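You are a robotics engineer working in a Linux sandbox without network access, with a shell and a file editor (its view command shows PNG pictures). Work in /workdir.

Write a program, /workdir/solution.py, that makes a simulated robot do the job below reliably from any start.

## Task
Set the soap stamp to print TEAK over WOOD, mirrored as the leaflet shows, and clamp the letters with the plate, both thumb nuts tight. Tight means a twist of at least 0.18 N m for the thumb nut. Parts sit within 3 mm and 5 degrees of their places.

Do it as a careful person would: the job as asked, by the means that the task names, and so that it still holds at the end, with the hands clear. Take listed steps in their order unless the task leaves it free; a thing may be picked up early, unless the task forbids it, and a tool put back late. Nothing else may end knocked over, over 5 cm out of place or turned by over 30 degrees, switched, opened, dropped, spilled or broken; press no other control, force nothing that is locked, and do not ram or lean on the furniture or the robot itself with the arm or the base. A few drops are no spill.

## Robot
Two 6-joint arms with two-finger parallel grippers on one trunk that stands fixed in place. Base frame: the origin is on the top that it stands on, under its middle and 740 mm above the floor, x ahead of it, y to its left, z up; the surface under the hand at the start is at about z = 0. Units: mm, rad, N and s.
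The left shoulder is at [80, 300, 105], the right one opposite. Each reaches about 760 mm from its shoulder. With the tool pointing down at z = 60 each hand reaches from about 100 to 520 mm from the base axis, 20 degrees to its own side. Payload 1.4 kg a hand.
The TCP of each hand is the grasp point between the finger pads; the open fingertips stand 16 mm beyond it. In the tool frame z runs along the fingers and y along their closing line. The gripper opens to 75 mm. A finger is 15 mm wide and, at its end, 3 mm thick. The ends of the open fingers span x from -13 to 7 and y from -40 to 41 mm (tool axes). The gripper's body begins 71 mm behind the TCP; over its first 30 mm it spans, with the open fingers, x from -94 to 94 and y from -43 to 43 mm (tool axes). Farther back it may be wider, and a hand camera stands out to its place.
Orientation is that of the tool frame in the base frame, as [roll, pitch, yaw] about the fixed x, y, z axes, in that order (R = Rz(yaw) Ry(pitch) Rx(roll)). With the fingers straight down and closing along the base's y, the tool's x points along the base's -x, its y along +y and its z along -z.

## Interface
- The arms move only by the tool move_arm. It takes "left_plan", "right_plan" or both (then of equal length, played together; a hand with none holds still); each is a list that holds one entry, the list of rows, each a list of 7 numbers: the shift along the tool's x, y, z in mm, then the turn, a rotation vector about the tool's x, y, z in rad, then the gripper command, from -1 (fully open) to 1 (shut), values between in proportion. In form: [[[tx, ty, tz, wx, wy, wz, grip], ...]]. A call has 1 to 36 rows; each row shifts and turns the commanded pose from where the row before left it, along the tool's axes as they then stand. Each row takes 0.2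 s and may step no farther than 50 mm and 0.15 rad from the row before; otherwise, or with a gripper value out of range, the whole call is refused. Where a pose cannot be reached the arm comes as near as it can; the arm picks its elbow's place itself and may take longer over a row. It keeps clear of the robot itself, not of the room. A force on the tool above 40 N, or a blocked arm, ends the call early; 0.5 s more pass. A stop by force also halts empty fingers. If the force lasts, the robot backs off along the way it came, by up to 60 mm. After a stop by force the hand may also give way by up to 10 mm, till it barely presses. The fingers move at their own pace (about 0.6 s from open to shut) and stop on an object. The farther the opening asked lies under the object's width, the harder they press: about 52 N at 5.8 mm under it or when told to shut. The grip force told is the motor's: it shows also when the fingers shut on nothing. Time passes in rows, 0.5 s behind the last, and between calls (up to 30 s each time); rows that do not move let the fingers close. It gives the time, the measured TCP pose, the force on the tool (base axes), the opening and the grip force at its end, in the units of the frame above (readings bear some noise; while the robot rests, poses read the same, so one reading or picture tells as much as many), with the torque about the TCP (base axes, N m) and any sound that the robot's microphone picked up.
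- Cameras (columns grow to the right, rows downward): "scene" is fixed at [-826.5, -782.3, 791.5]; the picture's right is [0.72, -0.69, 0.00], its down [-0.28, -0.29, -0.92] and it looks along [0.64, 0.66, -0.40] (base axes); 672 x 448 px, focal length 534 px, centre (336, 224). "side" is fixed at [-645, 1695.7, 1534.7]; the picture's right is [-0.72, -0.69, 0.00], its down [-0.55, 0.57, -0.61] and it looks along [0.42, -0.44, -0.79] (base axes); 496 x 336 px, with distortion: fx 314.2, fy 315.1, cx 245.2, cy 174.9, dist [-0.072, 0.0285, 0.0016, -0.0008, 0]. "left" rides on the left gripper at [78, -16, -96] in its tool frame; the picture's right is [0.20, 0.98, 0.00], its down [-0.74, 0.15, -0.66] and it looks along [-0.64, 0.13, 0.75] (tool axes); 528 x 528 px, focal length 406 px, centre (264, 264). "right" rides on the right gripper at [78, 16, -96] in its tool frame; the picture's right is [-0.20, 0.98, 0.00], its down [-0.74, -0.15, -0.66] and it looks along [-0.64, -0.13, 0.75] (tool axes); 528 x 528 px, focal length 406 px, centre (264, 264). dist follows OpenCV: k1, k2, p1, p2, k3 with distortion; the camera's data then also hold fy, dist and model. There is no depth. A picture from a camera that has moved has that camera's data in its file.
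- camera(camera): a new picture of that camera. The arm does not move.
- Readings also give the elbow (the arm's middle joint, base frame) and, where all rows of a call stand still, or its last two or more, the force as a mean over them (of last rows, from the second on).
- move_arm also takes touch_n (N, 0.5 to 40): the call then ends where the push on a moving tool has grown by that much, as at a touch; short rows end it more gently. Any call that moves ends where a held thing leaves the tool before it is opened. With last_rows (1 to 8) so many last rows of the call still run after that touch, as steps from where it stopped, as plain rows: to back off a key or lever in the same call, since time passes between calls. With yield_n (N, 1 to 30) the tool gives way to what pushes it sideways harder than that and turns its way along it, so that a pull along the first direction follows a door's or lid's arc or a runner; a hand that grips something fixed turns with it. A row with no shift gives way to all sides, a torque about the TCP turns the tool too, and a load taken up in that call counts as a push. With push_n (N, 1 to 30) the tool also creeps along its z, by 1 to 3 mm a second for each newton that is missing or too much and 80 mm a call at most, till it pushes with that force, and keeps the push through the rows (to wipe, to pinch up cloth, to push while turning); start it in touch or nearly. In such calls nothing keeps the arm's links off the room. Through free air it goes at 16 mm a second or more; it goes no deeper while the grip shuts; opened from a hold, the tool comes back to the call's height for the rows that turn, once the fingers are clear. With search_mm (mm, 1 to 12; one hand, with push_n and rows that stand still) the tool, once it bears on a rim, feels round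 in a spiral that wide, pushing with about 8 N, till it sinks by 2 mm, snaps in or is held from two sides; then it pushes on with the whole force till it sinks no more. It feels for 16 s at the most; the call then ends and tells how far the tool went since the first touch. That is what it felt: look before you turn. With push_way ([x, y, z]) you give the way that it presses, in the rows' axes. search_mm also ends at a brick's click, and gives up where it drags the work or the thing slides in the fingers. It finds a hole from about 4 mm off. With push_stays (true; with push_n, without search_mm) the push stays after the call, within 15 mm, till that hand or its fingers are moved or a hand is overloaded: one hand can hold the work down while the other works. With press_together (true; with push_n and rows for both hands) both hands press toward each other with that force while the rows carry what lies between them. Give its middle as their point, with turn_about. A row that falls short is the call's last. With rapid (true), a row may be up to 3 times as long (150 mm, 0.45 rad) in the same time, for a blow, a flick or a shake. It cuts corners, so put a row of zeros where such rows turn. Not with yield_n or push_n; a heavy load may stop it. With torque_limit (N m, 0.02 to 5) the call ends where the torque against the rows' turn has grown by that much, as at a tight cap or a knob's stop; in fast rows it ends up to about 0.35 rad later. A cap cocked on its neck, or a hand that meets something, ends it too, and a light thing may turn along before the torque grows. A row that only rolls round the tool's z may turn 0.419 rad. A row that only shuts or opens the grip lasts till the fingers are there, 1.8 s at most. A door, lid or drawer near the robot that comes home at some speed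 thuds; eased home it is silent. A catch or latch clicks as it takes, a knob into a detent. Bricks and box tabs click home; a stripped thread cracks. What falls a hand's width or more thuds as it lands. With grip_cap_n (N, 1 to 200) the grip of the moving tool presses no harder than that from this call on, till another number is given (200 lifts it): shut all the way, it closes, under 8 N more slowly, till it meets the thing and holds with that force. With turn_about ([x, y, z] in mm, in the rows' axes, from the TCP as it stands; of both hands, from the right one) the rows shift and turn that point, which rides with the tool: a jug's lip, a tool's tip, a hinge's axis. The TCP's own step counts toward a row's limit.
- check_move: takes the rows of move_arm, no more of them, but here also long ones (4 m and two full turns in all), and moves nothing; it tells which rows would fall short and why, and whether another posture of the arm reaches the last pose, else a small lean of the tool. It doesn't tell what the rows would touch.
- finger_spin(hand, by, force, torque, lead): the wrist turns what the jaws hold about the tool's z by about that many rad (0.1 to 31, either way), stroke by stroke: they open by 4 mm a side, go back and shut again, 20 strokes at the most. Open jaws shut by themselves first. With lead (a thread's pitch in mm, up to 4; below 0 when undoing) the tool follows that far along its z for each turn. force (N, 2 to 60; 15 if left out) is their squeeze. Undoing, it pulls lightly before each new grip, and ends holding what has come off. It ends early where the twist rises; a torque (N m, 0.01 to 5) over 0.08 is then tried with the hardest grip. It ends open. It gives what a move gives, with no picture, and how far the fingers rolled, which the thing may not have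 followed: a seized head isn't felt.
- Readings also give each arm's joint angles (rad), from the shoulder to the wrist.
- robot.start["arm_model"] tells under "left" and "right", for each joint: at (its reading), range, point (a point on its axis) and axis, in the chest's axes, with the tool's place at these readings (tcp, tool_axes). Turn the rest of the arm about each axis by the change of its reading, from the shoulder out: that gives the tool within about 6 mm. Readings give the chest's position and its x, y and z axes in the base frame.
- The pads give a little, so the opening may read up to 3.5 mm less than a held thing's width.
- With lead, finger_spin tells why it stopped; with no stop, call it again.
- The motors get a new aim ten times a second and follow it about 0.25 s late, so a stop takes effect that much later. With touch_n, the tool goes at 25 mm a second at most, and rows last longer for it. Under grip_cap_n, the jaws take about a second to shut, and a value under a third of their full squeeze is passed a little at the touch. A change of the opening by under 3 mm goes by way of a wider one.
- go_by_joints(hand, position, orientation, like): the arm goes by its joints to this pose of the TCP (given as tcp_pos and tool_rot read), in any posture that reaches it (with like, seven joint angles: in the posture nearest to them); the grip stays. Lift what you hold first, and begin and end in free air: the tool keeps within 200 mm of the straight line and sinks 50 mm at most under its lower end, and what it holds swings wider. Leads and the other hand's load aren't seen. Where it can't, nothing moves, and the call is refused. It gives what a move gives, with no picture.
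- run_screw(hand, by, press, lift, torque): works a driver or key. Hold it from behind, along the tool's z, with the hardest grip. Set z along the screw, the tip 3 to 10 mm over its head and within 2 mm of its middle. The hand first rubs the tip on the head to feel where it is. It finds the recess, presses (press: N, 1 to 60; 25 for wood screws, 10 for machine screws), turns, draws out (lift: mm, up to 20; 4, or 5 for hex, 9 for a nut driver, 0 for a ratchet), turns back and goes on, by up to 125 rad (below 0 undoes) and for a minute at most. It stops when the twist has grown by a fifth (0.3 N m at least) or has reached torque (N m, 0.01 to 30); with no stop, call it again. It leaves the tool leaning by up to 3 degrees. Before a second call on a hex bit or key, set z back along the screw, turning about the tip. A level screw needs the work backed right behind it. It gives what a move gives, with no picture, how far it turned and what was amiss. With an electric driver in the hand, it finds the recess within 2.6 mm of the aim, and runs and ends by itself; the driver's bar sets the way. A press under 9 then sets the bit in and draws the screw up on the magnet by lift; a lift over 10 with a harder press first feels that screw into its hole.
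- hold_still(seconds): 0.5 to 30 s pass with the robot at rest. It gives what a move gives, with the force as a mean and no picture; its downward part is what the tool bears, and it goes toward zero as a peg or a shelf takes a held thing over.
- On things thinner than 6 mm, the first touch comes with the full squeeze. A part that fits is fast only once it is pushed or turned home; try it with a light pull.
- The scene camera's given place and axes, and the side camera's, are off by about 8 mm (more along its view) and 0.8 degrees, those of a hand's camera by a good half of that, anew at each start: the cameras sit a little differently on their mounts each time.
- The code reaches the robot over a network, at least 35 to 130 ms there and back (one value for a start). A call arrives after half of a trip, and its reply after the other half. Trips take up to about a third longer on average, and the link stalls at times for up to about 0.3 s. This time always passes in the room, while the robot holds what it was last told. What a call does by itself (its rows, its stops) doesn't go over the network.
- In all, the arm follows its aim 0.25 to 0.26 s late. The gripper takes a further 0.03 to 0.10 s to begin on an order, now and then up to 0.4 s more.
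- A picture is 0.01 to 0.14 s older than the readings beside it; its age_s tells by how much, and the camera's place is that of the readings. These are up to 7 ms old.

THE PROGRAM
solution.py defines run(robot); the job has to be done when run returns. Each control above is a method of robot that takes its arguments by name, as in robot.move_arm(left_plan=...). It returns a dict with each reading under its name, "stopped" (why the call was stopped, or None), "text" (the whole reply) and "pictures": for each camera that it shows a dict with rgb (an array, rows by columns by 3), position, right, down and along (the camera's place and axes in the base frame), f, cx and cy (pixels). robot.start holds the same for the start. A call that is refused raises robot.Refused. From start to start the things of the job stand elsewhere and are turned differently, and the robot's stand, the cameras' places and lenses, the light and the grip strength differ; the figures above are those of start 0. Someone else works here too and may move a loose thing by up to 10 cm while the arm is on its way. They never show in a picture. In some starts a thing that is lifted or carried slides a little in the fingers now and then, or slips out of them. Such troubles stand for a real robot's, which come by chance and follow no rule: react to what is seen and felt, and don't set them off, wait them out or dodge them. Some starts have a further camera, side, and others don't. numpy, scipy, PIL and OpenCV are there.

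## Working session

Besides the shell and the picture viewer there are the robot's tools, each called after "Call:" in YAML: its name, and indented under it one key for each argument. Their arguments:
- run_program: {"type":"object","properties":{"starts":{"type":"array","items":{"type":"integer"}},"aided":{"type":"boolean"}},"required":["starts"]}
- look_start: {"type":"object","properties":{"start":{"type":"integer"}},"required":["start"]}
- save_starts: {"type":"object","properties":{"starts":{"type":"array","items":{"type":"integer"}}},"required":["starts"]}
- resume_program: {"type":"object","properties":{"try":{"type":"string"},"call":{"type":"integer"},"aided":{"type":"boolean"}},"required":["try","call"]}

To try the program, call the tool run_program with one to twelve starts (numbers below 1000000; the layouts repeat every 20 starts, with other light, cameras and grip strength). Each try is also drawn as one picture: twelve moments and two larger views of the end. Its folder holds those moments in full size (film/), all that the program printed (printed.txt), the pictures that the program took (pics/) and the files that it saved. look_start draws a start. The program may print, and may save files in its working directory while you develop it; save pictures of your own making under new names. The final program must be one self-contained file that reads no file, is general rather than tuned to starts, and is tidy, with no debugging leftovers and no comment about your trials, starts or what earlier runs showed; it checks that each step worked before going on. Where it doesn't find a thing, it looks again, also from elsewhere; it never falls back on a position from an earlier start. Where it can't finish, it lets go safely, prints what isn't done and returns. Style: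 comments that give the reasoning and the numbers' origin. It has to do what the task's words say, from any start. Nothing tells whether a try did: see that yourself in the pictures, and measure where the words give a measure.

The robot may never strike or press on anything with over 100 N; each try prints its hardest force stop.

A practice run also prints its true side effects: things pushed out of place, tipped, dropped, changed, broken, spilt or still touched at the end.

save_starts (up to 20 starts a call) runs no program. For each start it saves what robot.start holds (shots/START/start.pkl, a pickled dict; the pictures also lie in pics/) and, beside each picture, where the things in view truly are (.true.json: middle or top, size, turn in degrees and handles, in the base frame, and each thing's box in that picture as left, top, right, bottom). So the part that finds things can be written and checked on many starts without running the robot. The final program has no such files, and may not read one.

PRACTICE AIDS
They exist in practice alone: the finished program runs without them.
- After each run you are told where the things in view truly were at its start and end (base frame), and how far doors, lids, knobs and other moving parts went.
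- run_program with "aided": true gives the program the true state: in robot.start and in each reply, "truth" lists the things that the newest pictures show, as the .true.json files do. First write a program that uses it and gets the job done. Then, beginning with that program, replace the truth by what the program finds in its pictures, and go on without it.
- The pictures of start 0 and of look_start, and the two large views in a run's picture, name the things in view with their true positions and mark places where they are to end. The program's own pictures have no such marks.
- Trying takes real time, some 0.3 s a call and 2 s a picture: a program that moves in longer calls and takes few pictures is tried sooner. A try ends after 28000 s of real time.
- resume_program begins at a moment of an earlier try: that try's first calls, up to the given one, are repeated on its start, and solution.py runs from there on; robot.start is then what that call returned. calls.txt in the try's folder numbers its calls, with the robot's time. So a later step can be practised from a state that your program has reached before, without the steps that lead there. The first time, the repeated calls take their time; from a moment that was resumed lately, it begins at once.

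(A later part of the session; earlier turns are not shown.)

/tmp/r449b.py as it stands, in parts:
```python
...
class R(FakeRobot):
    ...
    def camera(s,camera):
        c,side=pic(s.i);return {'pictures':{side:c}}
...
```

View /workdir/pics/m514.png

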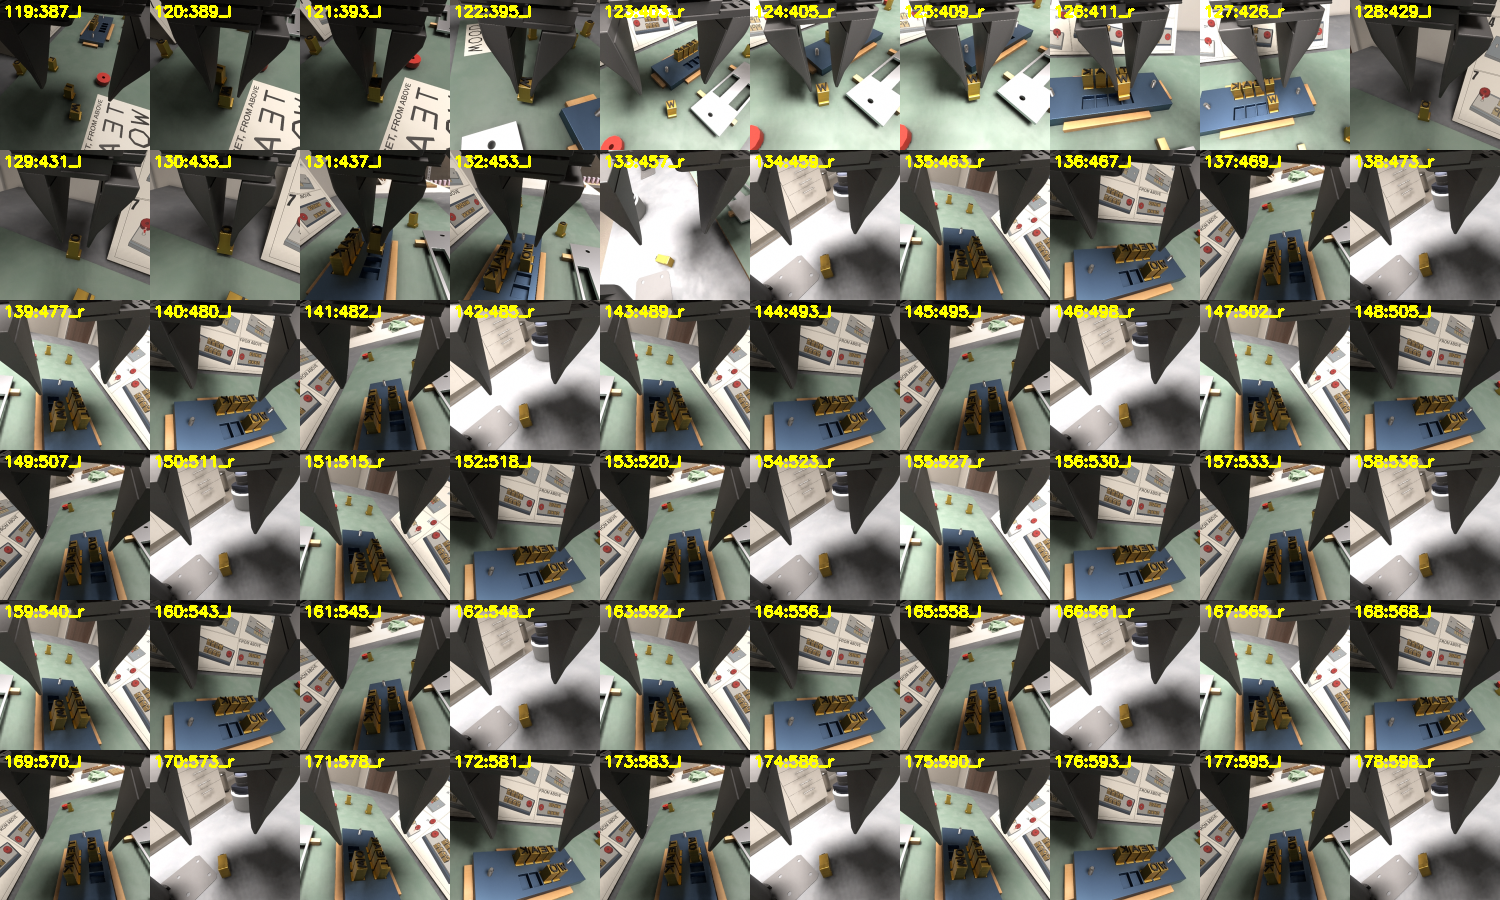

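View /workdir/runs/038_start514/film.png

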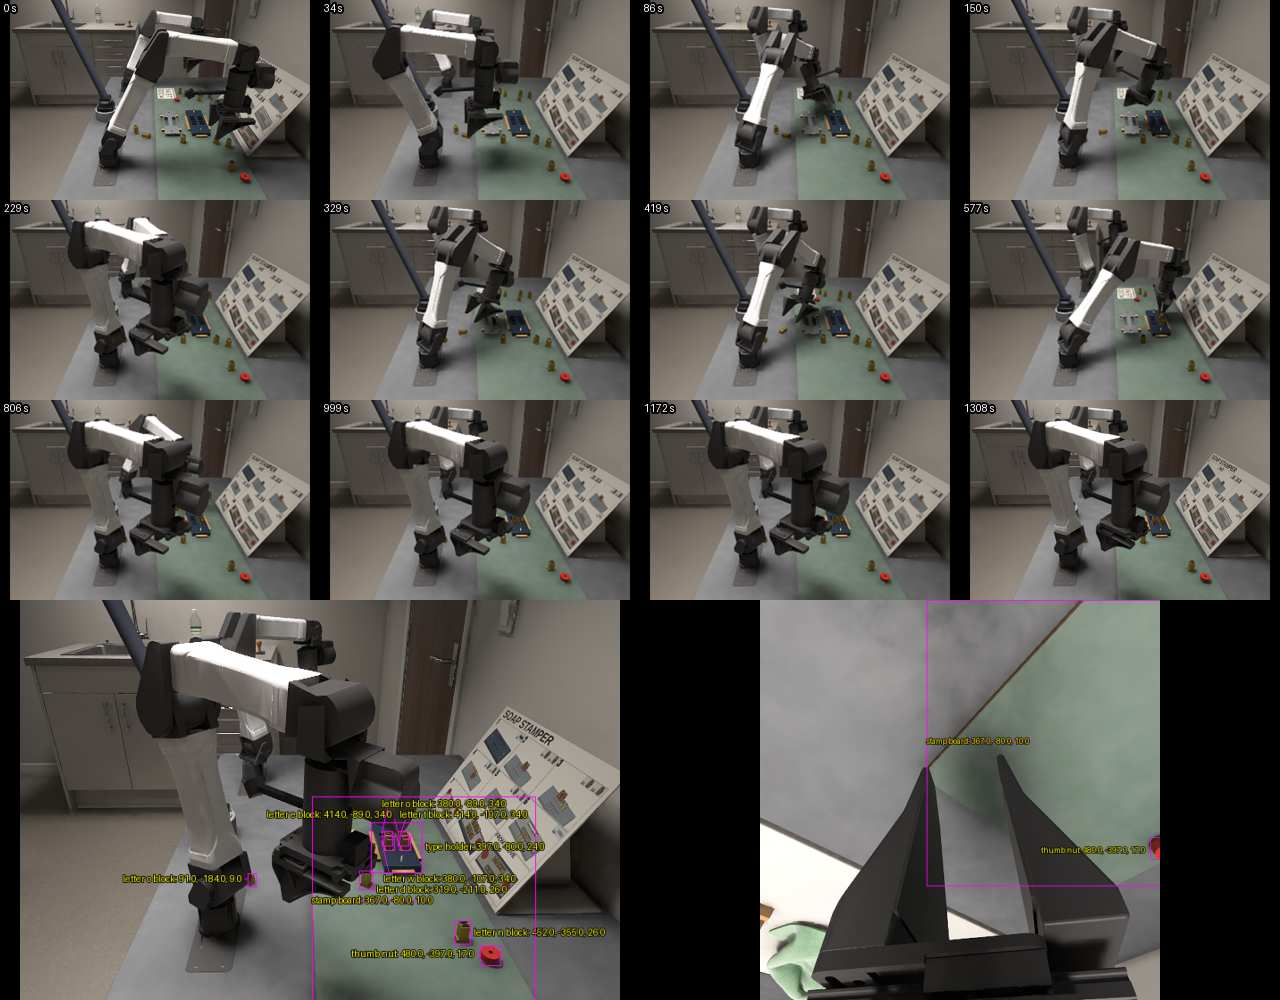

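View /workdir/pics/m515.png

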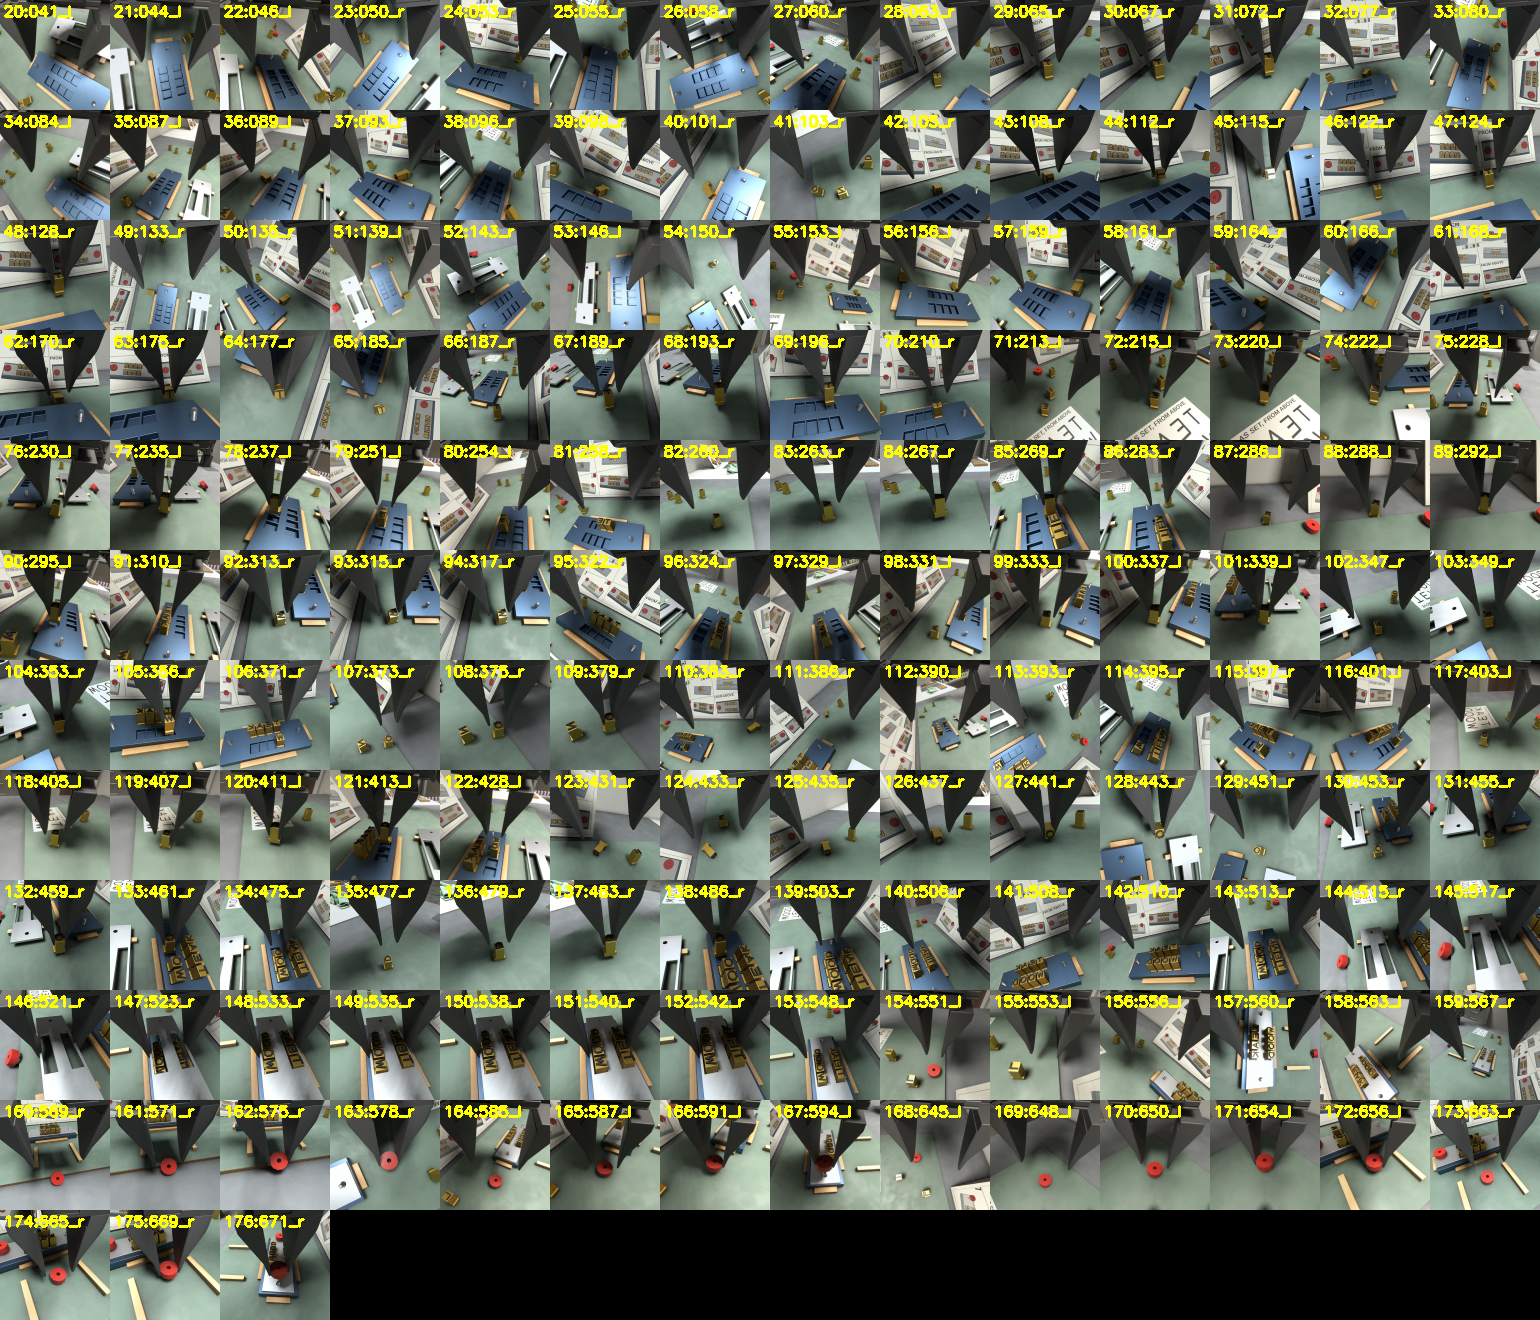

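```bash
cd /workdir; cat > solution.py <<'E'
def run(robot):
    reply = robot.camera(camera="right")
    print([(t["name"], t["centre"], t["tilt"]) for t in reply["truth"] if "nut" in t["name"]])
E
```

```text
(no output)
```

Call:
resume_program:
  try: "037_start503"
  call: 711
  aided: true

```text
start 503: the program ran to its end; ended at 1418 s after 1 calls; force stops 0; side effects: none; picture: runs/039_start503/film.png
truly, at the start (base frame, mm): letter t block middle [347.0, -255.0, 26.0], turned 160.0 degrees; letter e block middle [205.0, 91.0, 17.0], turned -33.0 degrees; letter a block middle [502.0, 5.0, 26.0], turned -171.0 degrees; letter k block middle [343.0, 227.0, 26.0], turned -103.0 degrees; letter w block middle [462.0, 327.0, 26.0], turned -147.0 degrees; letter o block middle [230.0, -214.0, 26.0], turned -59.0 degrees; letter o block middle [181.0, 47.0, 9.0], turned -100.0 degrees; letter d block middle [291.0, -313.0, 26.0], turned -126.0 degrees; keeper plate middle [282.0, -30.0, 22.0], turned -90.0 degrees; thumb nut middle [205.0, -155.0, 10.0], turned 39.0 degrees; thumb nut middle [149.0, -99.0, 8.0], turned -89.0 degrees; letter n block middle [452.0, -305.0, 26.0], turned -90.0 degrees; letter i block middle [387.0, 245.0, 26.0], turned 90.0 degrees; letter l block middle [452.0, 190.0, 26.0], turned -90.0 degrees; type holder middle [397.0, -30.0, 24.0], turned -90.0 degrees; stamp board middle [367.0, -30.0, 10.0], turned -90.0 degrees
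truly, at the end (base frame, mm): letter t block middle [414.0, -58.0, 34.0], turned -92.0 degrees; letter e block middle [414.0, -40.0, 34.0], turned -91.0 degrees; letter a block middle [414.0, -22.0, 34.0], turned -92.0 degrees; letter k block middle [415.0, -4.0, 34.0], turned -91.0 degrees; letter w block middle [380.0, -57.0, 34.0], turned -91.0 degrees; letter o block middle [380.0, -40.0, 34.0], turned -91.0 degrees; letter o block middle [381.0, -21.0, 34.0], turned 89.0 degrees; letter d block middle [381.0, -3.0, 34.0], turned -91.0 degrees; keeper plate middle [397.0, -30.0, 27.0], turned -91.0 degrees; thumb nut middle [398.0, 43.0, 38.0], turned 59.0 degrees; thumb nut middle [396.0, -104.0, 38.0], turned 147.0 degrees; type holder middle [397.0, -30.0, 24.0], turned -91.0 degrees; stamp board middle [367.0, -30.0, 10.0], turned -90.0 degrees; letter n block middle [452.0, -305.0, 26.0], turned -90.0 degrees; leaflet middle [632.0, -30.0, 133.0], turned -90.0 degrees; letter i block middle [387.0, 245.0, 26.0], turned 90.0 degrees
[('thumb nut', [398.0, 43.0, 38.0], 0), ('thumb nut', [396.0, -104.0, 38.0], 0)]
```

```bash
cd /workdir; cp /tmp/final_037.py solution.py; md5sum solution.py runs/038_start519/solution.py; python3 -c "import ast;ast.parse(open('solution.py').read());print('ok')"; wc -l solution.py; grep -n "open(\|pickle\|truth\|dbg" solution.py | head
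```

```text
fe1f8968a8b1c886083cf61bb97fbbef  solution.py
fe1f8968a8b1c886083cf61bb97fbbef  runs/038_start519/solution.py
ok
2502 solution.py
```

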